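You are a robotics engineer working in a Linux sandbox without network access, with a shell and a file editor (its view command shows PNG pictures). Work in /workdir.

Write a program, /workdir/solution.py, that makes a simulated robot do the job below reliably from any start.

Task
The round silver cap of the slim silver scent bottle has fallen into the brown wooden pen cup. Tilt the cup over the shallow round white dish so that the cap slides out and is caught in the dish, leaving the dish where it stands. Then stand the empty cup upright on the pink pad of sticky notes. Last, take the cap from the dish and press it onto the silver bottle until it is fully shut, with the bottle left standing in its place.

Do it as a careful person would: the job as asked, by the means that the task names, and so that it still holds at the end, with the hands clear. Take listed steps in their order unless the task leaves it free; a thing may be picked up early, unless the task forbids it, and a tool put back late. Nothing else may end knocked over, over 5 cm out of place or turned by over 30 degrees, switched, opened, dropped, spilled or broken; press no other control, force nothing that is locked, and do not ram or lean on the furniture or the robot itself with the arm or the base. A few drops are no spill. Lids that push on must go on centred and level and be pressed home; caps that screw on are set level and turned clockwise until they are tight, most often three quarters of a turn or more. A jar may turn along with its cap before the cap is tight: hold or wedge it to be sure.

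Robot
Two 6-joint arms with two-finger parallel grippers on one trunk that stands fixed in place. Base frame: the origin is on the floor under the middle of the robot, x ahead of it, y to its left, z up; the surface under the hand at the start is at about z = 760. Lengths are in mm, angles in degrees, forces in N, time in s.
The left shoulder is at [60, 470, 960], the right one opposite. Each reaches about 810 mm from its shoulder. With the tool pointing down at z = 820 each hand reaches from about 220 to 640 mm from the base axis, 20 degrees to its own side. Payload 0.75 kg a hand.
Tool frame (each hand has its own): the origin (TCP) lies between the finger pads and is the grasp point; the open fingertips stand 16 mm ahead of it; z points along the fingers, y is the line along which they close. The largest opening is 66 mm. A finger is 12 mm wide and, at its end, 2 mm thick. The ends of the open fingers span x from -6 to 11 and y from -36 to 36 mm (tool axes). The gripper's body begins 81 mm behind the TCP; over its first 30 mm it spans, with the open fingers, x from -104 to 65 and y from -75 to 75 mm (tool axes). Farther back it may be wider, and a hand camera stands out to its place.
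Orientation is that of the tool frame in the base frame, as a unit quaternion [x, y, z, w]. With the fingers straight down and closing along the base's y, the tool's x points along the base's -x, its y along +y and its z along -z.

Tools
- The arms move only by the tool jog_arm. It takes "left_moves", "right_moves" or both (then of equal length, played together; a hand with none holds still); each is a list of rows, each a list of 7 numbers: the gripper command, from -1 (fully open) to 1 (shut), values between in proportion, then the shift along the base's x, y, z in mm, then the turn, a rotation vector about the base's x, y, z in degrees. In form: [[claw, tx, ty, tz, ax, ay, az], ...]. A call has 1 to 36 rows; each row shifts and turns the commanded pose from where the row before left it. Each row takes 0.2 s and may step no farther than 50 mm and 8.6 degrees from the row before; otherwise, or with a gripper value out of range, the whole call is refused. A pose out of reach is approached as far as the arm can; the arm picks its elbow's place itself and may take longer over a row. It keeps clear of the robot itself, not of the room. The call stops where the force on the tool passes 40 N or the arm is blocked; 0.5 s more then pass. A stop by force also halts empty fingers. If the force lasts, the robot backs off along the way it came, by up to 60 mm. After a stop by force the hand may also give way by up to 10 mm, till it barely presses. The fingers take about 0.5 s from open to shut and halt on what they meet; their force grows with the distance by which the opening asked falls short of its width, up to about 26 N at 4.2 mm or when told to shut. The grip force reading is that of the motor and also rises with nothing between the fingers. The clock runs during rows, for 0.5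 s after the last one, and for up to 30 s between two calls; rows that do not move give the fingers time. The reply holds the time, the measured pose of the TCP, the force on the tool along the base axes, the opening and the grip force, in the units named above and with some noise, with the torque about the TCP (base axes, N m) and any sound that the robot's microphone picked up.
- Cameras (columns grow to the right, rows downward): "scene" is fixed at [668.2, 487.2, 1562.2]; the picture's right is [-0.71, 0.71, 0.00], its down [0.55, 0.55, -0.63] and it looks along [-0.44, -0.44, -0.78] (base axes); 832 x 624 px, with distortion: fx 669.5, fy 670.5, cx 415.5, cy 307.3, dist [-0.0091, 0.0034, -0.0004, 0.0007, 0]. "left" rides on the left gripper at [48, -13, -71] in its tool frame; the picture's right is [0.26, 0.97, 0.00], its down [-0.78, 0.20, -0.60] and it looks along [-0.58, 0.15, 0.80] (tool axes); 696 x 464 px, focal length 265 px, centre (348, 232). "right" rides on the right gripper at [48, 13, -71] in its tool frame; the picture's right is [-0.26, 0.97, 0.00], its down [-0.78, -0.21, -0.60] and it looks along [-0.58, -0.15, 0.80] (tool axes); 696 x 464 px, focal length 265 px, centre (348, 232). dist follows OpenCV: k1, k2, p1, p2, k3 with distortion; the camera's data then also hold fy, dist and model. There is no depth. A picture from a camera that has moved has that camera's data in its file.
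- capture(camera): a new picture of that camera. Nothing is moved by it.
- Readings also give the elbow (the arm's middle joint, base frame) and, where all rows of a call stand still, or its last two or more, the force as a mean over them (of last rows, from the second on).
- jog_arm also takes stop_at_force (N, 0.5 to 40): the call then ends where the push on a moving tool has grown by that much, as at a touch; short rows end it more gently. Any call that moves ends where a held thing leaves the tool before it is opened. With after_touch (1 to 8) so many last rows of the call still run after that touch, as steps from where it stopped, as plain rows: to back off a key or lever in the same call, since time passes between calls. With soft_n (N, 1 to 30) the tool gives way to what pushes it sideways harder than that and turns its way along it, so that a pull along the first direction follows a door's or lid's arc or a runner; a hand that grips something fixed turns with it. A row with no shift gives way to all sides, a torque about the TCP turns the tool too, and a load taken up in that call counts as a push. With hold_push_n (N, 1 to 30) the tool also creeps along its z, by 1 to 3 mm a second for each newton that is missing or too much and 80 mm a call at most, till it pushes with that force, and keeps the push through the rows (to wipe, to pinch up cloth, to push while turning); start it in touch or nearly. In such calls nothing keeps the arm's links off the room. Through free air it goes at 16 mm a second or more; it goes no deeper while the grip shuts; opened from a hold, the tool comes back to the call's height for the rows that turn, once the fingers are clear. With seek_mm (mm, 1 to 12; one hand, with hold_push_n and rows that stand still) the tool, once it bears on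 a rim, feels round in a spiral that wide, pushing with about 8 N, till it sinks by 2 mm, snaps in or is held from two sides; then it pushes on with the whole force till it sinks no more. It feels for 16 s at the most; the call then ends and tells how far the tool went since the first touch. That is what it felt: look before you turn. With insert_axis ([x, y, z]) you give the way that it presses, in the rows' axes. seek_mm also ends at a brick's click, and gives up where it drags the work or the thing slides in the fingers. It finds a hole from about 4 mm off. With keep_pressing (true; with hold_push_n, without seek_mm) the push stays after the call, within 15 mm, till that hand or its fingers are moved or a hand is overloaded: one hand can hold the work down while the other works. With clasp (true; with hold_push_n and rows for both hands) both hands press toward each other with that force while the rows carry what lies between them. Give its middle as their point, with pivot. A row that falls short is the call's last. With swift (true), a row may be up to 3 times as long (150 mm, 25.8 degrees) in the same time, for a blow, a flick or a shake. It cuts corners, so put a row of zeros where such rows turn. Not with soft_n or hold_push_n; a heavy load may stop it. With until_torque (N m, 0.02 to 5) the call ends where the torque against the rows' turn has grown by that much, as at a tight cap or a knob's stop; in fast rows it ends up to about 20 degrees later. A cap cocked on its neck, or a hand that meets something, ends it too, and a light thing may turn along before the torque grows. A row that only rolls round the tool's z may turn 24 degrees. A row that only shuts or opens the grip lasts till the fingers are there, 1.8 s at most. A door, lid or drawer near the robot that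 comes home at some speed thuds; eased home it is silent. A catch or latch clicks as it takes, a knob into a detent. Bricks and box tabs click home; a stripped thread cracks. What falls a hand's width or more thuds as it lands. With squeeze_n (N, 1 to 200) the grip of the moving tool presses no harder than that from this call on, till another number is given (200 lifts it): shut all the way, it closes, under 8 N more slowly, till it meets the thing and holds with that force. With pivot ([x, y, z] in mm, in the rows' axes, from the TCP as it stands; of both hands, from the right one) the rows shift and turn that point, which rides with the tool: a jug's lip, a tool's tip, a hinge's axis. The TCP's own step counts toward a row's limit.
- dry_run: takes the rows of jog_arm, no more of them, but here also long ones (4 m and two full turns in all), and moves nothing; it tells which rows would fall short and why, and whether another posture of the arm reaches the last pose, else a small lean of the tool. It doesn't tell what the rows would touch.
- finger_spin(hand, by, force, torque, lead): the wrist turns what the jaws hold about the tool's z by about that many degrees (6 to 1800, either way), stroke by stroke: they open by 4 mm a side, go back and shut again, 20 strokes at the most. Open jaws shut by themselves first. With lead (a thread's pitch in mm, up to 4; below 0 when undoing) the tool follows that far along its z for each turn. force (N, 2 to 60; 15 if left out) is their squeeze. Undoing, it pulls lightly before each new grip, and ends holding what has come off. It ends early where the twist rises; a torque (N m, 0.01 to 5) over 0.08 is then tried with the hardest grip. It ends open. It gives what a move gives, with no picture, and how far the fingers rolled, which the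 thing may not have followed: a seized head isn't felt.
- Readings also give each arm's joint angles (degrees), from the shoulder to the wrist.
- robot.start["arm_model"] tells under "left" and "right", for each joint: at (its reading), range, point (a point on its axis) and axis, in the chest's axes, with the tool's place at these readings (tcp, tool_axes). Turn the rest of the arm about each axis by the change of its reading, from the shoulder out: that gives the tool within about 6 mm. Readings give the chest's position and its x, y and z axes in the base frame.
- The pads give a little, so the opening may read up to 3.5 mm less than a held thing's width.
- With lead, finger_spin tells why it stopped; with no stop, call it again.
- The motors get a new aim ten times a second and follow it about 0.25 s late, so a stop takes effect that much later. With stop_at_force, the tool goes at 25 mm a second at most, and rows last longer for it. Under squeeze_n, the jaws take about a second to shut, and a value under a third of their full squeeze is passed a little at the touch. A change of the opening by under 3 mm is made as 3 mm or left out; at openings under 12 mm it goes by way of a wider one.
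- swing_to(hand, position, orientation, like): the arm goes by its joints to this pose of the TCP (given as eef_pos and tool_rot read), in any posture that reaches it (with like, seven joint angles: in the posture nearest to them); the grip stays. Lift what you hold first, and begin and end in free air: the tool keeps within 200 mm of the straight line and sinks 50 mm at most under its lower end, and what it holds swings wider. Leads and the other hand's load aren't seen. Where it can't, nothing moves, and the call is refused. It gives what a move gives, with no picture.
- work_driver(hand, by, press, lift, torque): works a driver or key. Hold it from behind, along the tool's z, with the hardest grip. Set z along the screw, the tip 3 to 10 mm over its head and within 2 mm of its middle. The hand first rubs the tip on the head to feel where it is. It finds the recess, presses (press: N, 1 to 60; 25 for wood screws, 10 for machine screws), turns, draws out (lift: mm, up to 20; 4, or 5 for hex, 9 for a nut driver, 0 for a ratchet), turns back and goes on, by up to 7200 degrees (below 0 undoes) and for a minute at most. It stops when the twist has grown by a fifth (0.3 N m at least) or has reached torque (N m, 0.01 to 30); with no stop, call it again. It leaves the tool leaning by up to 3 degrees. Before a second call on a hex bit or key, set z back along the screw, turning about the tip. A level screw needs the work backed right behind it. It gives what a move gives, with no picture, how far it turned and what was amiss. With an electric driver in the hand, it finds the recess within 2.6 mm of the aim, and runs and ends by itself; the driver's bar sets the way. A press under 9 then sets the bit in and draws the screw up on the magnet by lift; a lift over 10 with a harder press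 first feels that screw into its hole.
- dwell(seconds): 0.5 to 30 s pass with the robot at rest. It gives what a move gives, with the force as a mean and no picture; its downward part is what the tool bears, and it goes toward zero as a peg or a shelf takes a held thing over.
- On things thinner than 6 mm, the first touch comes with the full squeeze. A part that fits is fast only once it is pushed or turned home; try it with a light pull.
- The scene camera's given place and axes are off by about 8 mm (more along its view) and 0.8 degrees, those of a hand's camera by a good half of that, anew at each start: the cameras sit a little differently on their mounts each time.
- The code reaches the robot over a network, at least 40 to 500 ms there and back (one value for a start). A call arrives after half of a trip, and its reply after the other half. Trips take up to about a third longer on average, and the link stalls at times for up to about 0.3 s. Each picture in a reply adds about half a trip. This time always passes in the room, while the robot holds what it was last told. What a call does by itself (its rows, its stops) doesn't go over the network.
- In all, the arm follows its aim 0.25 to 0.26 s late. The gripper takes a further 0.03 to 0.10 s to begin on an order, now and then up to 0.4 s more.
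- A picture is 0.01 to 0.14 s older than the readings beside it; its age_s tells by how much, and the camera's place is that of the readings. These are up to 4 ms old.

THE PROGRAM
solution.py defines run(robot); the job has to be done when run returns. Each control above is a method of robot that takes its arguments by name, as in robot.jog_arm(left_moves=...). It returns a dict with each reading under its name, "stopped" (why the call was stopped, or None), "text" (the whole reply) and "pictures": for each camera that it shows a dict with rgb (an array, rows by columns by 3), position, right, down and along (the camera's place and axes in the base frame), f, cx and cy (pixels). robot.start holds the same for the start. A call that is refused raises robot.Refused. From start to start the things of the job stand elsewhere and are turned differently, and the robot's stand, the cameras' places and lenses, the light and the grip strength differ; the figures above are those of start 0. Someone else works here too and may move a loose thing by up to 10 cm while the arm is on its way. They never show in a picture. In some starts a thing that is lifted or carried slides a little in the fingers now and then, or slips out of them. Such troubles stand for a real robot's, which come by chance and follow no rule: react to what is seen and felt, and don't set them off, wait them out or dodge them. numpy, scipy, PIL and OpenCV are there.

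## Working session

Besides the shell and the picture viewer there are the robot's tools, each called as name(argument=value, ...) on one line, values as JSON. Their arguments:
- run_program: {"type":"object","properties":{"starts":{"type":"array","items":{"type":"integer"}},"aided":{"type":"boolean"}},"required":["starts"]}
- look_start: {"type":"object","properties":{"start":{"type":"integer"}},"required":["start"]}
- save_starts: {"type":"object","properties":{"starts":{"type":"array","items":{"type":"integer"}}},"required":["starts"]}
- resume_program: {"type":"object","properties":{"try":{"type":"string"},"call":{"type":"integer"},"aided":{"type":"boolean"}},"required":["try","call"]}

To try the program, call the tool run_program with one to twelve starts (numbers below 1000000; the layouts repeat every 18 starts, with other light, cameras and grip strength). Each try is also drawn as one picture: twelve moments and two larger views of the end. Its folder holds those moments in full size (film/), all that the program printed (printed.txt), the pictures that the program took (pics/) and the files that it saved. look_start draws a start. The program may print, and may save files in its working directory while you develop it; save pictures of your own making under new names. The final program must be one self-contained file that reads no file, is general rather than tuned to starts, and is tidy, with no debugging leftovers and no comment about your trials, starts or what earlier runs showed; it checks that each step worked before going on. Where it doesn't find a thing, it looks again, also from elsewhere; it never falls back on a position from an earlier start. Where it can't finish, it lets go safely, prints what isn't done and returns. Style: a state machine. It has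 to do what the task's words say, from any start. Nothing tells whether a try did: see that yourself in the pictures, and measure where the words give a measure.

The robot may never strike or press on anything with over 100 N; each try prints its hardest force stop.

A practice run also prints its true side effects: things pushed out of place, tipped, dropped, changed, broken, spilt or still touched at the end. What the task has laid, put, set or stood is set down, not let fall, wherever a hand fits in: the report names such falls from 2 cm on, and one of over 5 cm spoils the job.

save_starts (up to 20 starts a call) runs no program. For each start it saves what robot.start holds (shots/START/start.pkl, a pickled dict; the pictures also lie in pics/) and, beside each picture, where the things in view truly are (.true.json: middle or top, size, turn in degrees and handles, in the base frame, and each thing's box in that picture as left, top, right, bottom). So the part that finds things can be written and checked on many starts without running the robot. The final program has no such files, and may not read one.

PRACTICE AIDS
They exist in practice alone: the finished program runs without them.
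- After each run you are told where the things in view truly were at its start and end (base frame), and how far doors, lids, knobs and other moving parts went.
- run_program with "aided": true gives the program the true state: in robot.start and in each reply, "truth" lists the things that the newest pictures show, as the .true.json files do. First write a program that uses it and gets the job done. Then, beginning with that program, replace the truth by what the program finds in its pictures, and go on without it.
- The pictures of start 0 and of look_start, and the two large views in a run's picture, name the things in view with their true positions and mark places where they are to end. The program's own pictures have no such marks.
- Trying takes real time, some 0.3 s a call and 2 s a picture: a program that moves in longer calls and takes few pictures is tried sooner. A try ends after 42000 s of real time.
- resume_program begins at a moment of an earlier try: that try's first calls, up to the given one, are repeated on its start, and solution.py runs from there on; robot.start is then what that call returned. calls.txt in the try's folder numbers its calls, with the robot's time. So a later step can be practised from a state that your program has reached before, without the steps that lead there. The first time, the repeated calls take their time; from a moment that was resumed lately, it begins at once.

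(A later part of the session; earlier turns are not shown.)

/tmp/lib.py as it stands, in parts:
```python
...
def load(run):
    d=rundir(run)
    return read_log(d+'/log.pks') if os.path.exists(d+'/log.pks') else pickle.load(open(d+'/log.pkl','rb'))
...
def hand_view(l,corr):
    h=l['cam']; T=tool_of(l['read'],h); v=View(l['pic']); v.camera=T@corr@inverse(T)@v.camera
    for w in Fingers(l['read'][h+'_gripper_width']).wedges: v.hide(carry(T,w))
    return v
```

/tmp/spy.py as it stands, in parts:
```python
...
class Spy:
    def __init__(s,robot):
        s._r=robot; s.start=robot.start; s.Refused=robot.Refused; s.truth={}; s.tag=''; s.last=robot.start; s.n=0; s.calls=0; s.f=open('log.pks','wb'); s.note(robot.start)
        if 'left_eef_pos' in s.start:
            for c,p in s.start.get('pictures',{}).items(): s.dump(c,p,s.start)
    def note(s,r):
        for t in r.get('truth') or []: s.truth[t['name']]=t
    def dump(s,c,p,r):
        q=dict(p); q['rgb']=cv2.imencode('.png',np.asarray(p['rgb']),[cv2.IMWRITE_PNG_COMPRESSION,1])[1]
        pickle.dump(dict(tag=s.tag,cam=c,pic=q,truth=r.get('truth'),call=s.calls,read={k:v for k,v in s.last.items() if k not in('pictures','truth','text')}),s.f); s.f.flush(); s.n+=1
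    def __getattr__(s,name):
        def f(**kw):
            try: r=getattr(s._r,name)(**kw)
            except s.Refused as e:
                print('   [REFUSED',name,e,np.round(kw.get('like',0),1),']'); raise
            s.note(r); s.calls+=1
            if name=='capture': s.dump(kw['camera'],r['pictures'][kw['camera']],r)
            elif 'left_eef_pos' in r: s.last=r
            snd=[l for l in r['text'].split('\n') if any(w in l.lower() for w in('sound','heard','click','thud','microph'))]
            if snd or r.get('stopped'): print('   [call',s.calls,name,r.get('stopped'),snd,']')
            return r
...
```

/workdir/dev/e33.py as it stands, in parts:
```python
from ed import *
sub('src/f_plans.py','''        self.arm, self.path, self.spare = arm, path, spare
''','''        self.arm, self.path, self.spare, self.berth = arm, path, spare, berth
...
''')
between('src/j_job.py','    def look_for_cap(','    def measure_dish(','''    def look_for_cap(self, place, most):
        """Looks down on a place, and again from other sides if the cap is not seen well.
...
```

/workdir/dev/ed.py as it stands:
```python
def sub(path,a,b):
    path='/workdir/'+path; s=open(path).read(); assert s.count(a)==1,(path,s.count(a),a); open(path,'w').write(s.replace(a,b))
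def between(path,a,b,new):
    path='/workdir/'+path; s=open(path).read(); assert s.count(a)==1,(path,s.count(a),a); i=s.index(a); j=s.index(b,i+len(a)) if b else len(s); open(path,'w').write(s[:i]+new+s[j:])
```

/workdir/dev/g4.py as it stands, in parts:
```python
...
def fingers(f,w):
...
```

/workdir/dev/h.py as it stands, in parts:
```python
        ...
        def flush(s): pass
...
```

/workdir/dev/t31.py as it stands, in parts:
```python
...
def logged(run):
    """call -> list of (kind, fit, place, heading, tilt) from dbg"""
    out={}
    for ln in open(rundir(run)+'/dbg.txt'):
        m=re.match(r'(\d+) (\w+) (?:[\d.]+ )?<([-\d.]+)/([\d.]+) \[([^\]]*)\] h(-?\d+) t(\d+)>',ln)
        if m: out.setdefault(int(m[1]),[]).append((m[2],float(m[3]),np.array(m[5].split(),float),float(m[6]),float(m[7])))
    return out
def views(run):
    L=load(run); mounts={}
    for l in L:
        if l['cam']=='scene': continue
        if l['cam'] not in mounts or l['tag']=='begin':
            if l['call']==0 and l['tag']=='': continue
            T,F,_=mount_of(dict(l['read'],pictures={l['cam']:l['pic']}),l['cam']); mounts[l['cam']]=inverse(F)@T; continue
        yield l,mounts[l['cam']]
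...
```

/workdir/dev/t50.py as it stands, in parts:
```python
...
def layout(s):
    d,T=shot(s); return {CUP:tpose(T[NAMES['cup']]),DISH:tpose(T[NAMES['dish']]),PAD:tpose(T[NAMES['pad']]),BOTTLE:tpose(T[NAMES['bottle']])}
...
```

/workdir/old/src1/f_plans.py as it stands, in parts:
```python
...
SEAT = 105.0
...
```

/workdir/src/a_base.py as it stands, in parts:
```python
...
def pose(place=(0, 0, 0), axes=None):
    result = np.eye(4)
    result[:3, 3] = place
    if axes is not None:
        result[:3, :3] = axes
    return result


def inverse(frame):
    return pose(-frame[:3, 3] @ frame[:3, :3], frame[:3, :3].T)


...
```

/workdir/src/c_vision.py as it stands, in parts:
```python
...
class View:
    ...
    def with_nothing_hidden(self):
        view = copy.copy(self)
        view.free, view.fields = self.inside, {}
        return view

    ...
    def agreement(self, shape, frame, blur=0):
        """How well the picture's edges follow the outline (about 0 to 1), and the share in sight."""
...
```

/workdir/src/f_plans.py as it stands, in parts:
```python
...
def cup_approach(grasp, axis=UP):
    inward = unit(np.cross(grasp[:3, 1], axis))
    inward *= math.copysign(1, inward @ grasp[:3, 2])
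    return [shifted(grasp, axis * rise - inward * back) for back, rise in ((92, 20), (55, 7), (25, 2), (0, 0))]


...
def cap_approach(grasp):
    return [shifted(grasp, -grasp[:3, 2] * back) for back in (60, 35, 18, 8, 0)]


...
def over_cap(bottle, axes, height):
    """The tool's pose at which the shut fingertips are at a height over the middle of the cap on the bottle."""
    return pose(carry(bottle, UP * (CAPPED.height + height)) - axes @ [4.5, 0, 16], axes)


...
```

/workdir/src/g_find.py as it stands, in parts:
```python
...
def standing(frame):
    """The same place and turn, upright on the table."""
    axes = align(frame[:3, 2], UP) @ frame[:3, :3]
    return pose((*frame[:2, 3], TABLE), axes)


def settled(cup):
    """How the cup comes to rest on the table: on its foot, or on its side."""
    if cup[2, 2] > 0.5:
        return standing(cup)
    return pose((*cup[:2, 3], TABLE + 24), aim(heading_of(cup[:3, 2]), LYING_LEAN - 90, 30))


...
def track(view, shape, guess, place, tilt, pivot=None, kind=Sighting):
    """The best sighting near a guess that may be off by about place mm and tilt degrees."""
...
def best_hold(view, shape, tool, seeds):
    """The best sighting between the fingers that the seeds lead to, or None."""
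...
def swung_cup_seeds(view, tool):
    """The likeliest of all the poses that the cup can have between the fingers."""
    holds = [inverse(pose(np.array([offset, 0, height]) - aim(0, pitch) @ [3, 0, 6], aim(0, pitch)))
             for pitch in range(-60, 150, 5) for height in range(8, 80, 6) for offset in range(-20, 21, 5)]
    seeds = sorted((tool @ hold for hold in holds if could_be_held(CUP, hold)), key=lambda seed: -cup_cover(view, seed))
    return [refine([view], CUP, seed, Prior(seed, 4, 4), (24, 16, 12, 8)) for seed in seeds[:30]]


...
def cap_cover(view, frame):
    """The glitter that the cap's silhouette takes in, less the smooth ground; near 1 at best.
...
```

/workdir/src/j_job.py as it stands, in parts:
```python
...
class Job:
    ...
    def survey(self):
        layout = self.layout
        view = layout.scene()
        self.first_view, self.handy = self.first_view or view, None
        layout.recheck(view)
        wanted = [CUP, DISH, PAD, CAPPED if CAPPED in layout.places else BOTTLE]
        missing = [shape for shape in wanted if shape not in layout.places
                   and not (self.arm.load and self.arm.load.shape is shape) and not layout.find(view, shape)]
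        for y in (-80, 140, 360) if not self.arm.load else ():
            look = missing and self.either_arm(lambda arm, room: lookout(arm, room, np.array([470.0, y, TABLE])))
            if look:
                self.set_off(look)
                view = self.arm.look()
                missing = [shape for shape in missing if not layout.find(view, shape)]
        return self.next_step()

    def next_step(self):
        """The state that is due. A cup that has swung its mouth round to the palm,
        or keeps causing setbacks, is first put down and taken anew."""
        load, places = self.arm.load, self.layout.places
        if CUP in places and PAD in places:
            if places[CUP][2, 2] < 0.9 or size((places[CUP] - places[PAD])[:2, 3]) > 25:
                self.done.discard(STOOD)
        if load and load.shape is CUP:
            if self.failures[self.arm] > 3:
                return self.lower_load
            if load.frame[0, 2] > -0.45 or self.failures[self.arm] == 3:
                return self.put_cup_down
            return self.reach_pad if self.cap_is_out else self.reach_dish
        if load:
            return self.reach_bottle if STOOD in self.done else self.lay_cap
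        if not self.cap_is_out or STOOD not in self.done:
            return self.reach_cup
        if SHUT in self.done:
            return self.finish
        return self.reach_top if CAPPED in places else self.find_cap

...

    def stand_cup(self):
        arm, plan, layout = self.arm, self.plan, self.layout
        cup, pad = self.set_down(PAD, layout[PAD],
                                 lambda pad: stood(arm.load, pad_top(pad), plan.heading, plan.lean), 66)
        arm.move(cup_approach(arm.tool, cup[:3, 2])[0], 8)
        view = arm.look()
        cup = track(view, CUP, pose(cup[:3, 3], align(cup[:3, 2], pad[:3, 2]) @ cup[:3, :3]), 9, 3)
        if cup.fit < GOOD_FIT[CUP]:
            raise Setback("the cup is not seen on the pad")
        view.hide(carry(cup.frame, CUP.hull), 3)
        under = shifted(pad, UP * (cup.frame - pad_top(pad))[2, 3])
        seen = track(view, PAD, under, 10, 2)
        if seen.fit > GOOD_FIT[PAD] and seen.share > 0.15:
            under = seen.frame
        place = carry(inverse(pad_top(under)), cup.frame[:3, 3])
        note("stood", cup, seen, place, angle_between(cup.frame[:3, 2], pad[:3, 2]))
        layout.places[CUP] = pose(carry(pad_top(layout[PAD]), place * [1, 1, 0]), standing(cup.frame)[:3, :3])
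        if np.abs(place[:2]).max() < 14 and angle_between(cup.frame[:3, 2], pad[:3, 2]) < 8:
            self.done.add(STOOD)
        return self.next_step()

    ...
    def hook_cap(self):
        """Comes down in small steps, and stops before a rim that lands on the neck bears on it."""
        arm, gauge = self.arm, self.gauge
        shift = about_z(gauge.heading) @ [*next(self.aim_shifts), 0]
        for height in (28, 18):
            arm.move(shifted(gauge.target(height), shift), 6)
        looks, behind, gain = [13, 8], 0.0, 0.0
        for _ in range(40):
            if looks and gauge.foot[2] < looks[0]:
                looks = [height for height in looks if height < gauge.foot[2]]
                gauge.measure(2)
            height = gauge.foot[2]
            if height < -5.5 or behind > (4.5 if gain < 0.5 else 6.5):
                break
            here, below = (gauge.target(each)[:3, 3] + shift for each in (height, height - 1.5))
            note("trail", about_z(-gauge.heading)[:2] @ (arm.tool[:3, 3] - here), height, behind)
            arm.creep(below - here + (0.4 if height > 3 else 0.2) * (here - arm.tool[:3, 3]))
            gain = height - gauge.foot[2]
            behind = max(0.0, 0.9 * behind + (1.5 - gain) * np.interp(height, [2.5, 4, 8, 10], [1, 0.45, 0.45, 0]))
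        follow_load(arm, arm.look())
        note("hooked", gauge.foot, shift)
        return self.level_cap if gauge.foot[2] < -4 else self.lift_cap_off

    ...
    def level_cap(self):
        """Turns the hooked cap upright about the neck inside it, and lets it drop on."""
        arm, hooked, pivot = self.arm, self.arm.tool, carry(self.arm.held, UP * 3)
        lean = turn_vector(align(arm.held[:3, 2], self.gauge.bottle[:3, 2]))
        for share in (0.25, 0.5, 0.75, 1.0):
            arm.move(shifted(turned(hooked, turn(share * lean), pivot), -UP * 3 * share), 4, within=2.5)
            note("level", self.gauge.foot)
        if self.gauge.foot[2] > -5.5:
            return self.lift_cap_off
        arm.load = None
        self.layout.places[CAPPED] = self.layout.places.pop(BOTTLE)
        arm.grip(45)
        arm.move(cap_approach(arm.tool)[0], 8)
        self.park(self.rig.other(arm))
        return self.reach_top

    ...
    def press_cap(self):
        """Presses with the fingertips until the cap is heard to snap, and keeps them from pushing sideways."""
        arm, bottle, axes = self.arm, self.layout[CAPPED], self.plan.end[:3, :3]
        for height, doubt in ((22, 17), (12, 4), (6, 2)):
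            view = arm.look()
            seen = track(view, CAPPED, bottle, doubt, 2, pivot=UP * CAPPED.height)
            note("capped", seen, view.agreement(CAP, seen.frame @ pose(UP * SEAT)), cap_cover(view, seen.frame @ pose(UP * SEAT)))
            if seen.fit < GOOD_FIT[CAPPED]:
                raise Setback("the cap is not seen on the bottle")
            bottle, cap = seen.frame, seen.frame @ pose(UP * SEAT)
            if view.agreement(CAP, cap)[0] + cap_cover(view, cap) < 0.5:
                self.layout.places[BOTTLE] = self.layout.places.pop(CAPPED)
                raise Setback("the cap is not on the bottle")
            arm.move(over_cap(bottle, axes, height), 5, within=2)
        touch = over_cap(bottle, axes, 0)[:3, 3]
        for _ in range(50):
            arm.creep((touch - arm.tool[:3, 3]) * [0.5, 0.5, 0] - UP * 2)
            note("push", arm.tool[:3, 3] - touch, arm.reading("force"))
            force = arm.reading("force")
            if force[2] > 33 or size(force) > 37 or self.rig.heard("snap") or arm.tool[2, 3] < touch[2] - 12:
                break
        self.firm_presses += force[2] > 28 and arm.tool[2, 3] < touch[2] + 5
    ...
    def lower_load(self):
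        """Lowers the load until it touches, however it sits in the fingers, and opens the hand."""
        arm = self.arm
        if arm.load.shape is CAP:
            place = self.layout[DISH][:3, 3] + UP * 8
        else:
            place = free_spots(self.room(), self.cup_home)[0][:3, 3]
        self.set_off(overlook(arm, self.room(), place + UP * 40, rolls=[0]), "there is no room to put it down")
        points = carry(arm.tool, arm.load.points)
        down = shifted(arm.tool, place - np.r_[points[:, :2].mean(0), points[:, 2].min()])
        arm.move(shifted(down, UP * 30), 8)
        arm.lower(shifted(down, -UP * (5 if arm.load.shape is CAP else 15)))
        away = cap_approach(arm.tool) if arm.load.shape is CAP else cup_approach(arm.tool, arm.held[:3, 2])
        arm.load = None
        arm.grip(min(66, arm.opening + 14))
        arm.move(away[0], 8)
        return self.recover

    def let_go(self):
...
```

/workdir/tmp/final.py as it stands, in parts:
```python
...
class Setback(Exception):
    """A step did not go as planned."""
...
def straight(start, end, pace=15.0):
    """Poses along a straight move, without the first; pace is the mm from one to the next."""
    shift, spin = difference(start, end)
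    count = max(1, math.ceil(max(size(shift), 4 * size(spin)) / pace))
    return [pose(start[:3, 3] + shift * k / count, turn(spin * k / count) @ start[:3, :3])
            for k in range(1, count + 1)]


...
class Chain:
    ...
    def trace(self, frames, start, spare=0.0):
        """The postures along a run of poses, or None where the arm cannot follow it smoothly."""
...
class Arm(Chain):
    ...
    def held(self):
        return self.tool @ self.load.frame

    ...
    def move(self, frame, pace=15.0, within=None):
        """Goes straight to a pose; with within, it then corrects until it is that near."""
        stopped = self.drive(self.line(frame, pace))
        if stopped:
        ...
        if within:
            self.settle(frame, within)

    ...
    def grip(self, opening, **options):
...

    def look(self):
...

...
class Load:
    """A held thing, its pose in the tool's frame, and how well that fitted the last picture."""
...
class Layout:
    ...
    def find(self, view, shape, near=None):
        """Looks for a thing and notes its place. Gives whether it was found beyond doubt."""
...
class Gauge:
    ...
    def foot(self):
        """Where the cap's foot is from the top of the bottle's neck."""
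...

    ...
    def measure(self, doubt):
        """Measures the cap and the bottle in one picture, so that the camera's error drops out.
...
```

```bash
cd /workdir; grep -n "reach_bottle" runs/044_start20/dbg.txt | head -2; awk '/-- reach_bottle/{f=1} f' runs/044_start20/dbg.txt | cut -c1-250 | head -120
```

```text
58:-- reach_bottle 86 189.5
67:-- reach_bottle 91 208.6
-- reach_bottle 86 189.5
-- lay_cap 86 189.5
86 plan left [41. 55. 54. 14. 58. 51.] spare 2 pitch 72 rest=14 | 
88 load <0.51/0.77 [510.7  45.6 850.6] h-148 t138> [ 0.9 -0.8 -3.2] [ -1.7 -16.    1.7] 23.40 | cap [498.0, 41.0, 840.0] t131
88 dish <0.99/0.63 [496.8  39.8 758.4] h150 t2> | dish [495.0, 41.0, 772.0] t0
Setback in lay_cap: the left arm cannot make a straight move.
-- recover 88 196.3
-- survey 90 208.6
91 moved [] | cup [564.0, 238.0, 822.0] t0 dish [495.0, 41.0, 772.0] t0 pad [561.0, 240.0, 765.0] t0 bottle [429.0, -139.0, 819.0] t0 cap [296.0, 464.0, 1092.0] t151
-- reach_bottle 91 208.6
-- lay_cap 91 208.6
91 plan left [39. 53. 59. 25. 53. 72.] spare 4 pitch 64 rest=16 | 
94 load <0.58/0.70 [500.7  58.5 819.8] h-125 t110> [-0.3 -0.1  4.1] [ 0.1 11.4 -0.1] 23.40 | cap [492.0, 46.0, 819.0] t114
94 dish <0.98/0.61 [495.6  40.4 757.4] h1 t1> | dish [495.0, 41.0, 772.0] t0
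98 load <0.48/0.78 [501.   56.1 817.6] h-114 t133> [ 1.1  0.6 -4.1] [ -0.2 -14.1   0.2] 23.40 | cap [494.0, 44.0, 809.0] t125
98 dish <0.91/0.62 [496.2  39.3 760. ] h72 t1> | dish [495.0, 41.0, 772.0] t0
101 load <0.45/0.78 [505.   53.8 805.6] h-120 t121> [ 0.5 -0.1 -0.1] [-0.5 -0.8  0.4] 23.40 | cap [497.0, 40.0, 802.0] t111
101 dish <0.91/0.60 [494.7  40.2 757.1] h17 t1> | dish [495.0, 41.0, 772.0] t0
102 down [ 9.9 14.9 32.8] [3.4, -3.9, 5.2] | cup [564.0, 238.0, 822.0] t0 pad [561.0, 240.0, 765.0] t0 cap [497.0, 42.0, 787.0] t110
-- find_cap 104 244.8
104 plan left [39. 37. 83. 28. 35. 80.] spare 25 pitch 58  | 
106 dish <0.96/0.80 [494.1  40.1 759.2] h148 t1> | dish [495.0, 41.0, 772.0] t0
106 cap 0.90 <0.42/1.00 [509.5  61.8 781.7] h-124 t90> 1.30 | cap [502.0, 48.0, 780.0] t90
106 plan left [  43.   35.   87.    2.   26. -133.] spare 25 pitch 58  | 
109 dish <0.87/0.80 [494.1  37.6 761.2] h-176 t3> | dish [495.0, 41.0, 772.0] t0
109 cap 0.87 <0.69/1.00 [510.5  60.  782.2] h-123 t93> 1.52 | cap [502.0, 48.0, 780.0] t90
-- reach_cap 109 260.4
109 plan left [ 46.  53.  59.  -6.  52. -74.] spare 1 pitch 73 opening=35 | 
-- take_cap 111 267.1
112 cap <0.65/1.00 [511.8  60.9 784.2] h-124 t91> 1.44 | cap [502.0, 48.0, 780.0] t90
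112 other <0.65/1.00 [511.7  60.9 784.4] h-124 t91> 1.44 | 
114 cap <0.71/1.00 [511.1  60.5 783.4] h-124 t91> 1.33 | cap [502.0, 48.0, 780.0] t90
117 cap <0.82/1.00 [510.9  60.3 783.1] h-123 t92> 1.38 | cap [502.0, 48.0, 780.0] t90
120 cap <0.80/1.00 [510.6  60.1 782.9] h-123 t92> 1.39 | cap [502.0, 48.0, 780.0] t90
124 load <0.78/0.78 [510.8  59.2 810.7] h-124 t91> [ 0.1 -0.3  1.2] [ 0.  -1.2 -0.1] 23.90 | cap [502.0, 47.0, 809.0] t90
-- reach_bottle 124 283.1
124 plan left [ 68.  57.  69.  49. -46. -38.] spare 20 pitch 1 heading=-35 | 
   [REFUSED swing_to it found no way there; nothing moved [ 63.7  30.4   0.   80.4  65.3 -10.7 -72. ] ]
   [REFUSED swing_to it found no way there; nothing moved [ 65.3  28.8   0.   83.8  72.5 -18.9 -71.6] ]
   [REFUSED swing_to it found no way there; nothing moved [ 67.   27.3   0.   87.1  79.7 -27.1 -71.2] ]
129 load <0.73/0.79 [388.6 -62.  889.4] h-37 t17> [0.3 0.1 0. ] [-0.   0.5  0.6] 23.90 | cap [400.0, -61.0, 904.0] t17
129 bottle <0.56/0.72 [ 425.7 -143.4  766.6] h-151 t1> [-34.7  82.8   6. ] | [-29.  78. 125.] t17 b0
-- post_watcher 129 296.5
129 plan right [  16.   16.  118. -112.  -51.   61.] spare 20 pitch 40  | 
134 post <0.62/1.00 [ 425.5 -133.5  757.1] h-74 t2> | 
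-- bring_cap_over 134 309.5
137 load <0.76/0.79 [ 414.2 -111.8  905.8] h-40 t17> [-0.2  0.1 -0.3] [-0.  0. -0.] 23.90 | cap [425.0, -112.0, 921.0] t17
137 bottle <0.80/0.26 [ 427.7 -142.1  765.2] h-168 t2> [-10.5  31.   23.8] | [ -4.  27. 142.] t17 b0
138 cross <0.55/0.80 [ 418.5 -107.3  897.8] h-37 t18> <0.64/1.00 [ 424.5 -135.5  757.1] h-40 t1> -1.92 [-9.  29.8 23.8] | [ -4.  27. 142.] t17 b0
-- hook_cap 138 316.0
143 load <0.77/0.78 [ 428.8 -144.   894.6] h-35 t15> [ 0.  -0.4  0.5] [ 0.  -0.6 -0.9] 23.90 | cap [440.0, -144.0, 910.0] t16
143 bottle <0.71/0.32 [ 426.8 -141.7  765. ] h-176 t2> [ 5.1 -2.2 12.8] | [ 11.  -5. 131.] t16 b0
144 cross <0.56/0.79 [ 432.6 -141.7  887.2] h-29 t17> <0.67/1.00 [ 424.4 -136.3  757. ] h-14 t1> -0.88 [ 5.9 -2.6 12.8] | [ 11.  -5. 131.] t16 b0
157 load <0.72/0.78 [ 424.5 -143.1  889.6] h-32 t14> [-0.2  0.  -0.2] [ 0.  -0.2 -0.3] 23.90 | cap [435.0, -143.0, 905.0] t16
157 bottle <0.58/0.44 [ 426.5 -142.1  765.3] h177 t2> [ 1.4 -1.1  7.6] | [  6.  -4. 126.] t16 b0
158 cross <0.58/0.78 [ 428.4 -140.4  882.2] h-24 t16> <0.63/0.98 [ 424.7 -136.1  756.9] h-12 t1> -0.67 [ 2.  -1.5  7.6] | [  6.  -3. 126.] t16 b0
171 load <0.63/0.79 [ 421.6 -143.2  881.8] h-30 t14> [0.2 0.1 0.2] [ 0.  -0.  -0.3] 23.90 | cap [432.0, -142.0, 897.0] t15
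    -1.0,0.2,7.6(2) -1.0,0.2,7.6(2) -1.2,0.3,7.2(3) -1.2,0.2,7.3(3) -0.6,0.5,6.1(3) -0.0,0.8,4.4(2) -0.5,0.2,4.4(3) -0.8,-0.3,4.1(3) -1.1,0.0,2.9(3) -0.9,-0.5,1.1(2) -0.8,-1.1,0.1(3) -0.8,-1.1,0.1(4)
171 hooked [-0.8 -1.6 -0.2] [0. 0. 0.] | [  3.  -3. 118.] t15 b0
-- lift_cap_off 171 352.3
173 load <0.67/0.78 [ 423.5 -144.   883.5] h-34 t15> [-0.4  0.   0.2] [-0.  -0.1  0.4] 23.90 | cap [434.0, -144.0, 899.0] t16
173 bottle <0.55/0.42 [ 426.6 -142.   765.2] h178 t2> [ 0.7 -2.1  1.5] | [  5.  -5. 120.] t16 b0
174 cross <0.68/0.77 [ 426.9 -141.1  876.1] h-31 t16> <0.69/0.83 [ 424.6 -135.9  756.6] h-9 t1> -0.05 [ 0.8 -2.1  1.5] | [  5.  -5. 120.] t16 b0
-- hook_cap 174 355.5
207 load <0.73/0.79 [ 428.2 -146.4  894.6] h-35 t13> [ 0.4  0.  -0.4] [-0.   0.2  0.8] 23.90 | cap [439.0, -146.0, 911.0] t14
207 bottle <0.63/0.32 [ 427.1 -142.   765.3] h178 t2> [ 5.5 -4.6 12.6] | [ 10.  -7. 132.] t14 b0
208 cross <0.61/0.79 [ 432.  -143.8  887.3] h-25 t15> <0.66/1.00 [ 424.6 -136.2  756.9] h-14 t1> 0.17 [ 5.3 -4.5 12.6] | [ 10.  -7. 132.] t14 b0
212 load <0.69/0.78 [ 426.3 -144.2  889.4] h-33 t13> [ 0.   0.1 -0.3] [ 0.   0.1 -0.3] 23.90 | cap [437.0, -144.0, 905.0] t14
212 bottle <0.54/0.41 [ 426.6 -142.2  765.4] h173 t2> [ 3.9 -2.6  7.3] | [  8.  -5. 126.] t14 b0
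213 cross <0.62/0.78 [ 430.7 -141.   881.9] h-24 t15> <0.64/0.98 [ 424.6 -136.4  756.9] h-3 t1> -0.26 [ 4.2 -2.7  7.3] | [  8.  -5. 126.] t14 b0
221 load <0.64/0.79 [ 423.2 -143.1  880.6] h-31 t13> [-0.1  0.   0.3] [ 0.  -0.3 -0.5] 23.90 | cap [434.0, -142.0, 896.0] t14
    -0.0,0.3,15.4(0) -0.5,-0.7,14.8(0) -0.2,-1.0,12.6(0) -0.2,-0.1,10.4(0) -0.6,-0.7,9.9(0) 0.0,0.3,7.3(0) 0.1,0.3,7.0(1) -0.2,-0.5,6.7(1) 0.1,-0.5,5.5(1) 0.2,0.3,3.3(1) 0.4,0.5,2.2(1) 0.2,0.7,-0.8(0)
221 hooked [ 1.  -1.6 -1.6] [ 1.1 -0.7  0. ] | [  5.  -3. 117.] t14 b0
-- lift_cap_off 221 407.1
223 load <0.65/0.79 [ 424.8 -143.6  881.4] h-36 t14> [ 0.  -0.   0.3] [-0.  -0.3  0.2] 23.90 | cap [435.0, -143.0, 897.0] t16
223 bottle <0.63/0.35 [ 429.4 -142.3  765.2] h175 t3> [ 1.9 -1.9 -0.4] | [  6.  -4. 118.] t16 b0
224 cross <0.69/0.78 [ 427.9 -140.9  874. ] h-34 t17> <0.73/0.79 [ 424.9 -135.3  756.3] h-33 t1> -0.07 [ 2.  -1.9 -0.4] | [  6.  -4. 118.] t16 b0
-- hook_cap 224 409.7
235 load <0.73/0.78 [ 424.6 -142.1  894.7] h-41 t14> [-0.1 -0.5 -0.4] [0.  0.6 0.1] 23.90 | cap [435.0, -142.0, 910.0] t15
235 bottle <0.71/0.34 [ 427.9 -142.6  765.4] h172 t2> [ 1.1 -0.1 12.6] | [  6.  -3. 131.] t15 b0
236 cross <0.63/0.78 [ 428.7 -139.8  887.1] h-32 t15> <0.65/1.00 [ 424.7 -136.   757. ] h-23 t1> -1.01 [ 2.  -0.6 12.6] | [  6.  -3. 131.] t15 b0
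260 load <0.70/0.78 [ 427.5 -140.7  889.8] h-38 t13> [ 0.1  0.3 -0.1] [-0.   0.2  0.4] 23.90 | cap [438.0, -140.0, 906.0] t13
260 bottle <0.64/0.43 [ 427.2 -142.7  765.4] h179 t2> [4.4 2.  7.7] | [  9.  -1. 127.] t13 b0
261 cross <0.61/0.80 [ 431.9 -137.6  882.1] h-28 t14> <0.63/1.00 [ 424.6 -136.1  757. ] h-19 t1> -1.20 [5.4 1.3 7.7] | [  9.  -1. 127.] t13 b0
271 load <0.66/0.77 [ 421.9 -143.2  878.7] h-32 t15> [-0.1 -0.3  0.5] [-0.1  2.1 -1.3] 23.90 | cap [432.0, -142.0, 894.0] t13
    0.1,0.9,11.6(0) 0.1,1.3,11.7(0) 0.6,1.8,10.1(0) 0.7,3.8,7.7(0) -0.5,2.3,8.0(1) -0.3,1.7,6.5(1) -0.8,0.4,4.0(0) 0.5,0.8,0.9(0) 0.7,0.5,-0.7(0) 1.1,0.1,-1.9(0) 1.0,0.0,-1.9(2) 1.0,0.1,-1.9(3)
271 hooked [-0.1 -1.1 -3.4] [-1.1  0.7  0. ] | [  3.  -3. 115.] t13 b0
-- lift_cap_off 271 459.7
273 load <0.62/0.76 [ 424.4 -145.5  884. ] h-33 t16> [-0.5  0.1  0.7] [-0.   0.1 -0.7] 23.90 | cap [434.0, -145.0, 900.0] t14
273 bottle <0.51/0.42 [ 424.7 -141.5  765.6] h-157 t1> [ 1.5 -3.2  1.7] | [  5.  -6. 121.] t14 b0
274 cross <0.62/0.78 [ 428.1 -140.2  876.3] h-33 t16> <0.69/0.85 [ 424.7 -135.7  756.5] h-22 t1> -0.03 [ 1.6 -3.2  1.7] | [  5.  -6. 121.] t14 b0
-- hook_cap 274 462.8
290 load <0.74/0.78 [ 425.1 -142.6  894.3] h-46 t14> [ 0.5  0.3 -1.4] [-0.  -2.   2.1] 23.90 | cap [436.0, -143.0, 910.0] t15
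290 bottle <0.61/0.35 [ 426.3 -141.2  765.5] h-166 t2> [ 2.  -0.6 12.1] | [  7.  -4. 131.] t15 b0
291 cross <0.63/0.77 [ 429.5 -139.9  886.4] h-32 t14> <0.63/1.00 [ 424.7 -136.2  756.8] h-12 t1> -0.95 [ 2.9 -1.1 12.1] | [  7.  -4. 131.] t15 b0
314 load <0.63/0.78 [ 427.2 -142.7  887.6] h-43 t11> [ 0.4 -0.1  0.5] [-0.  -0.7  0.2] 23.90 | cap [437.0, -142.0, 903.0] t13
314 bottle <0.72/0.39 [ 425.6 -143.   765.6] h-177 t1> [3.5 0.4 5.1] | [  8.  -3. 124.] t13 b0
315 cross <0.61/0.80 [ 431.1 -140.4  879.6] h-26 t12> <0.64/0.94 [ 424.7 -136.   756.4] h5 t1> -1.87 [ 5.1 -0.5  5.1] | [  8.  -3. 124.] t13 b0
321 load <0.66/0.78 [ 424.  -142.7  881.9] h-42 t11> [-0.4  0.4  0.3] [ 0.  -0.2 -0.1] 23.90 | cap [434.0, -141.0, 897.0] t13
    0.2,-0.4,12.6(0) 0.2,-0.4,12.9(0) -0.1,0.1,13.4(0) -0.1,0.9,10.6(0) -0.1,1.0,10.2(0) 0.8,1.6,8.6(0) 0.6,1.7,8.0(0) -0.2,1.7,5.1(0) -0.6,1.0,4.5(0) -0.7,-0.2,3.4(1) -1.0,-0.7,3.1(1) -0.6,-0.6,1.5(1)
321 hooked [ 1.9 -0.5 -0.6] [0. 0. 0.] | [  5.  -2. 118.] t13 b0
-- lift_cap_off 321 514.8
323 load <0.66/0.78 [ 424.8 -143.   881.9] h-47 t13> [ 0.  -0.1 -0.2] [-0.   0.   0.1] 23.90 | cap [435.0, -143.0, 897.0] t14
323 bottle <0.66/0.36 [ 428.2 -143.1  765.7] h-179 t2> [ 0.8  0.2 -0.5] | [  6.  -4. 118.] t14 b0
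324 cross <0.69/0.79 [ 428.2 -140.5  874. ] h-36 t15> <0.70/0.79 [ 424.9 -135.7  756.3] h9 t1> -1.80 [ 2.3 -0.7 -0.5] | [  6.  -4. 118.] t14 b0
-- hook_cap 324 517.4
334 load <0.77/0.78 [ 426.6 -142.2  893.8] h-36 t16> [-0.  -0.5 -0.4] [ 0.   0.6 -0.8] 23.90 | cap [438.0, -143.0, 909.0] t17
334 bottle <0.70/0.35 [ 427.1 -141.8  765.4] h175 t2> [ 3.3 -0.8 11.7] | [  9.  -4. 130.] t17 b0
335 cross <0.65/0.78 [ 430.3 -140.   886.1] h-28 t17> <0.66/1.00 [ 424.4 -136.6  756.8] h10 t1> -0.51 [ 3.7 -1.  11.7] | [  9.  -4. 130.] t17 b0
347 load <0.74/0.79 [ 426.1 -141.5  889.8] h-36 t15> [0.2 0.2 0.3] [-0.  -0.2  0.6] 23.90 | cap [437.0, -141.0, 906.0] t16
347 bottle <0.63/0.43 [ 427.4 -142.4  765. ] h-179 t2> [2.2 0.9 8.1] | [  8.  -2. 127.] t16 b0
348 cross <0.58/0.80 [ 429.8 -139.   882.4] h-24 t16> <0.63/1.00 [ 424.4 -137.1  756.9] h12 t1> -1.31 [3.4 0.3 8.1] | [  8.  -2. 127.] t16 b0
371 load <0.66/0.79 [ 421.8 -140.4  876.5] h-33 t13> [ 0.1 -0.  -0.1] [-0.  -0.2  0. ] 23.90 | cap [433.0, -139.0, 892.0] t15
    -0.6,0.0,6.3(2) -0.4,-0.3,7.1(3) 0.1,-0.1,6.1(3) 0.4,0.2,5.1(3) 0.1,-0.9,5.9(3) 0.3,-0.6,4.6(3) 0.2,-0.6,4.8(4) 0.3,0.3,1.7(3) -0.0,-0.0,1.0(3) -0.9,-0.1,-1.0(2) -1.2,-0.4,-1.6(3) -0.9,-0.2,-2.8(3)
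371 hooked [-0.8  1.4 -5.1] [1.1 0.7 0. ] | [  4.  -1. 113.] t15 b1
-- level_cap 371 568.0
378 level [ 0.3  1.4 -4.7] | [  4.   0. 114.] t8 b1
387 level [-0.   0.6 -0.8] | [  5.   1. 118.] t3 b0
390 level [-0.7  0.8 -8.3] | [  4.   2. 117.] t4 b0
391 level [-1.9  1.1 -9.1] | [  3.   2. 118.] t4 b1
```

```bash
cd /workdir; awk '/-- level_cap/{f=1} f' runs/044_start20/dbg.txt | grep -v "push\|lift " | cut -c1-230 | sed -n 5,45p; echo; grep -h " capped " runs/04[1-4]*/dbg.txt | awk '{print $3,$(NF>0?0:0)}' | sed -E 's/.*capped <([0-9.]+)\/([0-9.]+) .*> ([-0-9.]+) ([-0-9.]+) ([-0-9.]+) \|.*/\1 \3 \5/' | grep -v capped | sort -n | awk '{printf "%s/%s/%s  ", $1,$2,$3}'
```

```text
391 level [-1.9  1.1 -9.1] | [  3.   2. 118.] t4 b1
   [call 392 jog_arm None ['heard: thud'] ]
-- reach_top 396 606.5
396 plan right [42. 29. 80.  0. 66. -0.] spare 49 pitch 86  | 
-- press_cap 401 623.9
402 capped <0.51/1.00 [ 419.8 -145.5  745.3] h22 t1> 0.65 1.00 0.64 | [165.  81.  -7.] t90 b0
405 capped <0.40/1.00 [ 423.8 -145.1  741.4] h155 t1> 0.46 1.00 0.50 | [165.  81.  -7.] t90 b0
Setback in press_cap: the cap is not seen on the bottle.
-- recover 405 629.6
-- survey 408 640.7
409 moved [] | cup [564.0, 238.0, 822.0] t0 dish [495.0, 41.0, 772.0] t0 pad [561.0, 240.0, 765.0] t0 bottle [428.0, -139.0, 819.0] t0 cap [593.0, -58.0, 772.0] t90
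-- reach_top 409 640.7
409 plan right [42. 29. 80.  0. 66. -0.] spare 49 pitch 86  | 
-- press_cap 411 649.2
412 capped <0.52/1.00 [ 427.6 -149.6  744.3] h136 t3> 0.66 1.00 0.61 | [165.  81.  -7.] t90 b0
415 capped <0.40/1.00 [ 423.8 -147.2  740.1] h140 t2> 0.50 1.00 0.48 | [165.  81.  -7.] t90 b0
Setback in press_cap: the cap is not seen on the bottle.
-- recover 415 654.5
-- survey 418 665.1
419 moved [] | cup [564.0, 238.0, 822.0] t0 dish [495.0, 41.0, 772.0] t0 pad [561.0, 240.0, 765.0] t0 bottle [428.0, -139.0, 819.0] t0 cap [593.0, -58.0, 772.0] t90
-- reach_top 419 665.1
419 plan right [42. 29. 80.  0. 66. -0.] spare 49 pitch 86  | 
-- press_cap 421 673.5
422 capped <0.43/0.95 [ 430.6 -139.2  758.7] h-82 t0> -0.00 0.90 0.05 | [165.  81.  -7.] t90 b0
Setback in press_cap: the cap is not on the bottle.
-- recover 422 673.5
-- survey 425 687.0
426 moved [] | cup [564.0, 238.0, 822.0] t0 dish [495.0, 41.0, 772.0] t0 pad [561.0, 240.0, 765.0] t0 bottle [428.0, -139.0, 819.0] t0 cap [593.0, -58.0, 772.0] t90
-- find_cap 426 687.0
426 plan left [45. 40. 73. -0. 49. -0.] spare 31 pitch 72  | 
428 dish <0.93/0.73 [494.7  38.1 761.2] h-173 t2> | dish [495.0, 41.0, 772.0] t0
428 cap 0.31 False False | cap [593.0, -58.0, 772.0] t90
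428 plan left [  43.   35.   86.    2.   27. -133.] spare 25 pitch 58  | 
430 dish <0.85/0.85 [494.1  38.4 760.5] h-178 t3> | dish [495.0, 41.0, 772.0] t0
430 cap 0.26 False False | cap [593.0, -58.0, 772.0] t90
430 plan left [ 56.  36.  93. 114. -27.  40.] spare 20 pitch 45  | 
434 dish <0.93/0.83 [491.6  41.  761.9] h155 t1> | dish [495.0, 41.0, 772.0] t0
434 cap 0.35 False False | cap [593.0, -58.0, 772.0] t90
-- search_table 434 716.0
438 glitter 0.50 | cap [593.0, -58.0, 772.0] t90 dish [495.0, 41.0, 772.0] t0
438 stray [589.  -50.9 773. ] 0.83 | 

0.40/0.46/0.50  0.40/0.50/0.48  0.43/-0.00/0.05  0.51/0.65/0.64  0.52/0.66/0.61  0.72/0.75/0.06  0.76/0.73/0.07  0.79/0.73/0.63  0.80/0.77/0.75  0.80/0.81/0.64  0.80/0.83/0.77  0.80/0.85/0.77  0.81/0.81/0.73  0.81/0.82/0.78  0.81/0.85/0.81  0.81/0.86/0.68  0.82/0.80/0.75  0.82/0.81/-0.05  0.82/0.82/0.57  0.82/0.84/0.83  0.82/0.84/0.85  0.82/0.90/0.56  0.82/0.91/0.44  0.82/0.92/0.41  0.83/0.81/0.72  0.83/0.85/0.63  0.84/0.80/0.65  0.84/0.84/0.74  0.84/0.87/0.83  0.84/0.93/0.47  0.85/0.87/0.78  0.85/0.89/0.39  0.85/0.89/0.46  0.85/0.90/0.41  0.85/0.91/0.77  0.85/0.94/0.47  0.86/0.82/0.71  0.86/0.85/0.68  0.86/0.86/0.65  0.86/0.88/0.75  0.86/0.92/0.49  0.86/0.92/0.70  0.86/0.92/0.81  0.86/0.96/0.55  0.86/0.97/0.55  0.87/0.84/0.71  0.87/0.88/0.80  0.87/0.91/0.67  0.87/0.92/0.43  0.87/0.92/0.81  0.88/0.82/0.65  0.88/0.86/0.80  0.88/0.88/0.65  0.88/0.88/0.72  0.88/0.91/0.75  0.88/0.92/0.80  0.88/0.94/0.64  0.88/0.96/0.57  0.89/0.92/0.76  0.90/0.87/0.78  0.91/0.98/0.76  0.92/0.90/0.75  
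```

```bash
cd /workdir/dev; cat > t81.py <<'E'
from t31 import *
for run in sys.argv[1:]:
  lg=logged(run)
  for l,m in views(run):
    e=[x for x in lg.get(l['call'],[]) if x[0]=='capped']
    if e:
        v=hand_view(l,m); k,fit,p,hd,t=e[0]; f=pose(p,aim(hd,t-90))
        b=track(v,BOTTLE,standing(f),17,2,pivot=UP*NECK)
        print(run,l['call'],fit,'bare %.2f/%.2f'%(b.fit,b.share),b.frame[:3,3])
E
time python3 t81.py 44_20 44_15 44_33
```

```text
44_20 402 0.51 bare 0.91/1.00 [ 431.21 -141.36  758.03]
44_20 405 0.4 bare 0.81/0.99 [ 430.72 -139.89  760.16]
44_20 412 0.52 bare 0.85/1.00 [ 431.13 -140.87  758.38]
44_20 415 0.4 bare 0.77/0.96 [ 430.15 -139.86  760.12]
44_20 422 0.43 bare 0.83/1.00 [ 431.28 -140.97  759.04]
44_20 550 0.86 bare 0.54/1.00 [ 431.33 -138.03  757.34]
44_20 552 0.88 bare 0.51/1.00 [ 431.31 -138.85  758.63]
44_20 554 0.85 bare 0.45/1.00 [ 430.66 -141.02  758.21]
44_15 164 0.88 bare 0.47/1.00 [412.69 -86.16 758.79]
44_15 166 0.87 bare 0.45/1.00 [409.89 -88.12 756.37]
44_15 168 0.85 bare 0.47/1.00 [412.42 -85.78 757.94]
44_33 173 0.86 bare 0.52/1.00 [408.52 -90.64 759.05]
44_33 176 0.88 bare 0.49/1.00 [411.58 -90.56 757.6 ]
44_33 178 0.87 bare 0.49/1.00 [409.44 -89.96 757.02]
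real	0m29.407s
user	0m28.694s
sys	0m0.235s
```

```bash
cd /workdir/dev; cat > e90.py <<'E'
from ed import *
sub('dev/spy.py',"s.f=open('log.pks','wb');","s.f=open('log.pks','wb'); s.g=open('moves.pks','wb');")
sub('dev/spy.py',"            elif 'left_eef_pos' in r: s.last=r\n","            elif 'left_eef_pos' in r:\n                s.last=r; pickle.dump(dict(call=s.calls,tag=s.tag,name=name,kw=kw,read={k:v for k,v in r.items() if k not in('pictures','truth','text')}),s.g); s.g.flush()\n")
sub('src/f_plans.py',"""    inward *= math.copysign(1, inward @ grasp[:3, 2])
""","")
J='src/j_job.py'
sub(J,"""        arm.move(cup_approach(arm.tool, cup[:3, 2])[0], 8)
        view = arm.look()
""","""        self.leave_cup(cup)
        view = arm.look()
""")
sub(J,"""        arm.move(cup_approach(arm.tool, cup[:3, 2])[0], 8)
        self.layout.places[CUP] = settled(cup)
""","""        self.leave_cup(cup)
""")
sub(J,"""    def stand_cup(self):
""","""    def leave_cup(self, cup):
        \"\"\"Draws the open fingers out sideways, since the cup is too wide for them higher up.\"\"\"
        arm = self.arm
        self.layout.places[CUP] = settled(cup)
        away = cup_approach(arm.tool, cup[:3, 2])[:3]
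        reached = [frame for frame in away if arm.trace(straight(arm.tool, frame), arm.joints, -4)]
        arm.move((reached or away)[0], 8)

    def stand_cup(self):
""")
sub(J,"""        away = cap_approach(arm.tool) if arm.load.shape is CAP else cup_approach(arm.tool, arm.held[:3, 2])
        arm.load = None
        arm.grip(min(66, arm.opening + 14))
        arm.move(away[0], 8)
        return self.recover
""","""        shape, thing, arm.load = arm.load.shape, arm.held, None
        arm.grip(min(66, arm.opening + 14))
        if shape is CUP:
            self.leave_cup(thing)
        return self.recover
""")
sub(J,"""        missing = [shape for shape in wanted if shape not in layout.places
""","""        if CUP not in layout.places and not self.arm.load:
            self.check_hand()
        missing = [shape for shape in wanted if shape not in layout.places
""")
sub(J,"""    def next_step(self):
""","""    def check_hand(self):
        \"\"\"Takes hold of the cup again if it has stuck between the open fingers.\"\"\"
        arm = self.arm
        view = arm.look().with_nothing_hidden()
        seen = best_hold(view, CUP, arm.tool, swung_cup_seeds(view, arm.tool))
        if seen and seen.sure:
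            arm.grip(0)
            arm.load = Load(CUP, inverse(arm.tool) @ seen.frame)

    def next_step(self):
""")
sub(J,"        if CUP not in layout.places and not self.arm.load:\n            self.check_hand()\n        missing = [shape for shape in wanted if shape not in layout.places\n                   and not (self.arm.load and self.arm.load.shape is shape) and not layout.find(view, shape)]\n",
"""        missing = [shape for shape in wanted if shape not in layout.places
                   and not (self.arm.load and self.arm.load.shape is shape) and not layout.find(view, shape)]
        if CUP in missing and not self.arm.load:
            self.check_hand()
""")
between(J,"            if seen.fit < GOOD_FIT[CAPPED]:\n","            arm.move(over_cap(bottle, axes, height), 5, within=2)","""            if seen.fit < 0.7 and track(view, BOTTLE, bottle, doubt, 2, pivot=UP * NECK).fit > seen.fit + 0.15:
                self.layout.places[BOTTLE] = self.layout.places.pop(CAPPED)
                raise Setback("the cap is not on the bottle")
            if seen.fit < GOOD_FIT[CAPPED]:
                raise Setback("the bottle is not where it was")
            bottle = seen.frame
""")
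sub(J,"""note("capped", seen, view.agreement(CAP, seen.frame @ pose(UP * SEAT)), cap_cover(view, seen.frame @ pose(UP * SEAT)))""",'note("capped", seen)')
sub(J,"        for _ in range(40):\n            if looks","        for _ in range(90):\n            if looks")
sub(J,"""        if self.gauge.foot[2] > -5.5:
            return self.lift_cap_off
""","""        self.gauge.measure(3)
        if self.gauge.foot[2] > -5.5:
            return self.lift_cap_off
""")
E
python3 e90.py; cd ..; cat solution.py; python3 -c "import sys; sys.path.insert(0,'dev'); import lib"; grep -n "def cup_approach" -A4 src/f_plans.py
```

```text
import sys; sys.path.insert(0,'/workdir/dev')
from h import run
55:def cup_approach(grasp, axis=UP):
56-    inward = unit(np.cross(grasp[:3, 1], axis))
57-    return [shifted(grasp, axis * rise - inward * back) for back, rise in ((92, 20), (55, 7), (25, 2), (0, 0))]
58-
59-
```

```bash
cd /workdir/dev; cat > e91.py <<'E'
from ed import *
J='src/j_job.py'
between(J,"    def check_hand(self):","    def next_step(self):",'''    def check_hands(self):
        """Takes hold of the cup again if it has stuck between open fingers."""
        for arm in self.rig.arms:
            view = arm.look().with_nothing_hidden()
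            seen = best_hold(view, CUP, arm.tool, swung_cup_seeds(view, arm.tool))
            if seen and seen.sure:
                arm.grip(0)
                self.arm, arm.load = arm, Load(CUP, inverse(arm.tool) @ seen.frame)

''')
sub(J,"self.check_hand()","self.check_hands()")
E
python3 e91.py; python3 -c "import lib"
```

```text
(no output)
```

run_program(starts=[20,41,53,44], aided=true)

```text
start 20: the program ran to its end; ended at 352 s after 202 calls; force stops 0; side effects: none; picture: runs/045_start20/film.png
truly, at the start (base frame, mm): wooden pen cup middle [422.0, 152.0, 812.0], turned -168.0 degrees; trinket dish middle [495.0, 41.0, 772.0], turned -1.0 degrees; sticky notes middle [561.0, 240.0, 765.0], turned 6.0 degrees; silver scent bottle middle [429.0, -139.0, 819.0], turned -4.0 degrees; silver bottle cap middle [422.0, 152.0, 787.0], turned -168.0 degrees; mobile phone middle [625.0, 375.0, 765.0], turned 76.0 degrees; power bank middle [615.0, 475.0, 771.0], turned 108.0 degrees; grey lead plug middle [741.0, 338.0, 763.0], turned 113.0 degrees
truly, at the end (base frame, mm): wooden pen cup middle [563.0, 238.0, 822.0], turned 170.0 degrees; trinket dish middle [495.0, 41.0, 772.0], turned -1.0 degrees; sticky notes middle [561.0, 240.0, 765.0], turned 6.0 degrees; silver scent bottle middle [429.0, -139.0, 819.0], turned -4.0 degrees; silver bottle cap middle [429.0, -139.0, 886.0], turned -64.0 degrees; teaspoon middle [590.0, -420.0, 767.0], turned -78.0 degrees
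truly, parts that move: dial turns from 0 (shut) to 355 (open) degrees: 0 at the start, 0 to 0 on the way, 0 at the end
+++

start 41: the program ran to its end; ended at 309 s after 175 calls; force stops 0; side effects: none; picture: runs/045_start41/film.png
truly, at the start (base frame, mm): wooden pen cup middle [479.0, 24.0, 812.0], turned -53.0 degrees; trinket dish middle [406.0, -117.0, 772.0], turned -71.0 degrees; sticky notes middle [458.0, 144.0, 765.0], turned -135.0 degrees; silver scent bottle middle [514.0, -184.0, 819.0], turned -45.0 degrees; silver bottle cap middle [479.0, 24.0, 787.0], turned -53.0 degrees; mobile phone middle [625.0, 275.0, 765.0], turned 76.0 degrees
truly, at the end (base frame, mm): wooden pen cup middle [455.0, 141.0, 822.0], turned -38.0 degrees; trinket dish middle [406.0, -117.0, 772.0], turned -71.0 degrees; sticky notes middle [458.0, 144.0, 765.0], turned -135.0 degrees; silver scent bottle middle [509.0, -187.0, 819.0], turned -53.0 degrees; silver bottle cap middle [509.0, -187.0, 886.0], turned -115.0 degrees; teaspoon middle [590.0, -520.0, 767.0], turned -78.0 degrees
truly, parts that move: dial turns from 0 (shut) to 355 (open) degrees: 0 at the start, 0 to 0 on the way, 0 at the end; kettle lid turns from 0 (shut) to 82 (open) degrees: -0 at the start, -0 to -0 on the way, -0 at the end
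+++

start 53: the program ran to its end; ended at 519 s after 250 calls; force stops 0; side effects: none; picture: runs/045_start53/film.png
truly, at the start (base frame, mm): wooden pen cup middle [397.0, 133.0, 812.0], turned -86.0 degrees; trinket dish middle [472.0, -9.0, 772.0], turned -108.0 degrees; sticky notes middle [457.0, 238.0, 765.0], turned -90.0 degrees; silver scent bottle middle [420.0, -122.0, 819.0], turned 130.0 degrees; silver bottle cap middle [397.0, 133.0, 787.0], turned -86.0 degrees; mobile phone middle [575.0, 425.0, 765.0], turned 76.0 degrees; mug middle [645.0, -330.0, 807.0], turned -80.0 degrees; teaspoon middle [540.0, -370.0, 767.0], turned -78.0 degrees; creased handkerchief middle [718.0, 97.0, 777.0], its own corners [[576.0, 235.0, 778.0], [578.0, -24.0, 780.0], [843.0, -30.0, 777.0], [841.0, 229.0, 781.0]], 100% lying open; table ironing board middle [715.0, 100.0, 768.0], turned -90.0 degrees
truly, at the end (base frame, mm): wooden pen cup middle [450.0, 237.0, 822.0], turned -64.0 degrees; trinket dish middle [473.0, -10.0, 772.0], turned -107.0 degrees; sticky notes middle [457.0, 238.0, 765.0], turned -90.0 degrees; silver scent bottle middle [419.0, -121.0, 819.0], turned 130.0 degrees; teaspoon middle [540.0, -370.0, 767.0], turned -78.0 degrees; silver bottle cap middle [419.0, -121.0, 886.0], turned -156.0 degrees; lid middle [720.0, -510.0, 970.0], turned -90.0 degrees
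truly, parts that move: dial turns from 0 (shut) to 355 (open) degrees: 0 at the start, 0 to 0 on the way, 0 at the end; kettle switch turns from 0 (shut) to 14 (open) degrees: 0 at the start, 0 to 0 on the way, 0 at the end; kettle lid turns from 0 (shut) to 82 (open) degrees: -0 at the start, -0 to -0 on the way, -0 at the end
+++

start 44: the program ran to its end; ended at 354 s after 190 calls; force stops 0; side effects: none; picture: runs/045_start44/film.png
truly, at the start (base frame, mm): wooden pen cup middle [608.0, 241.0, 812.0], turned 174.0 degrees; trinket dish middle [498.0, 70.0, 772.0], turned -82.0 degrees; sticky notes middle [496.0, 363.0, 765.0], turned -142.0 degrees; silver scent bottle middle [436.0, -60.0, 819.0], turned -161.0 degrees
truly, at the end (base frame, mm): wooden pen cup middle [503.0, 357.0, 822.0], turned 153.0 degrees; trinket dish middle [498.0, 70.0, 772.0], turned -82.0 degrees; sticky notes middle [496.0, 363.0, 765.0], turned -142.0 degrees; silver scent bottle middle [437.0, -58.0, 819.0], turned -163.0 degrees
truly, parts that move: dial turns from 0 (shut) to 355 (open) degrees: 0 at the start, 0 to 0 on the way, 0 at the end
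+++
```

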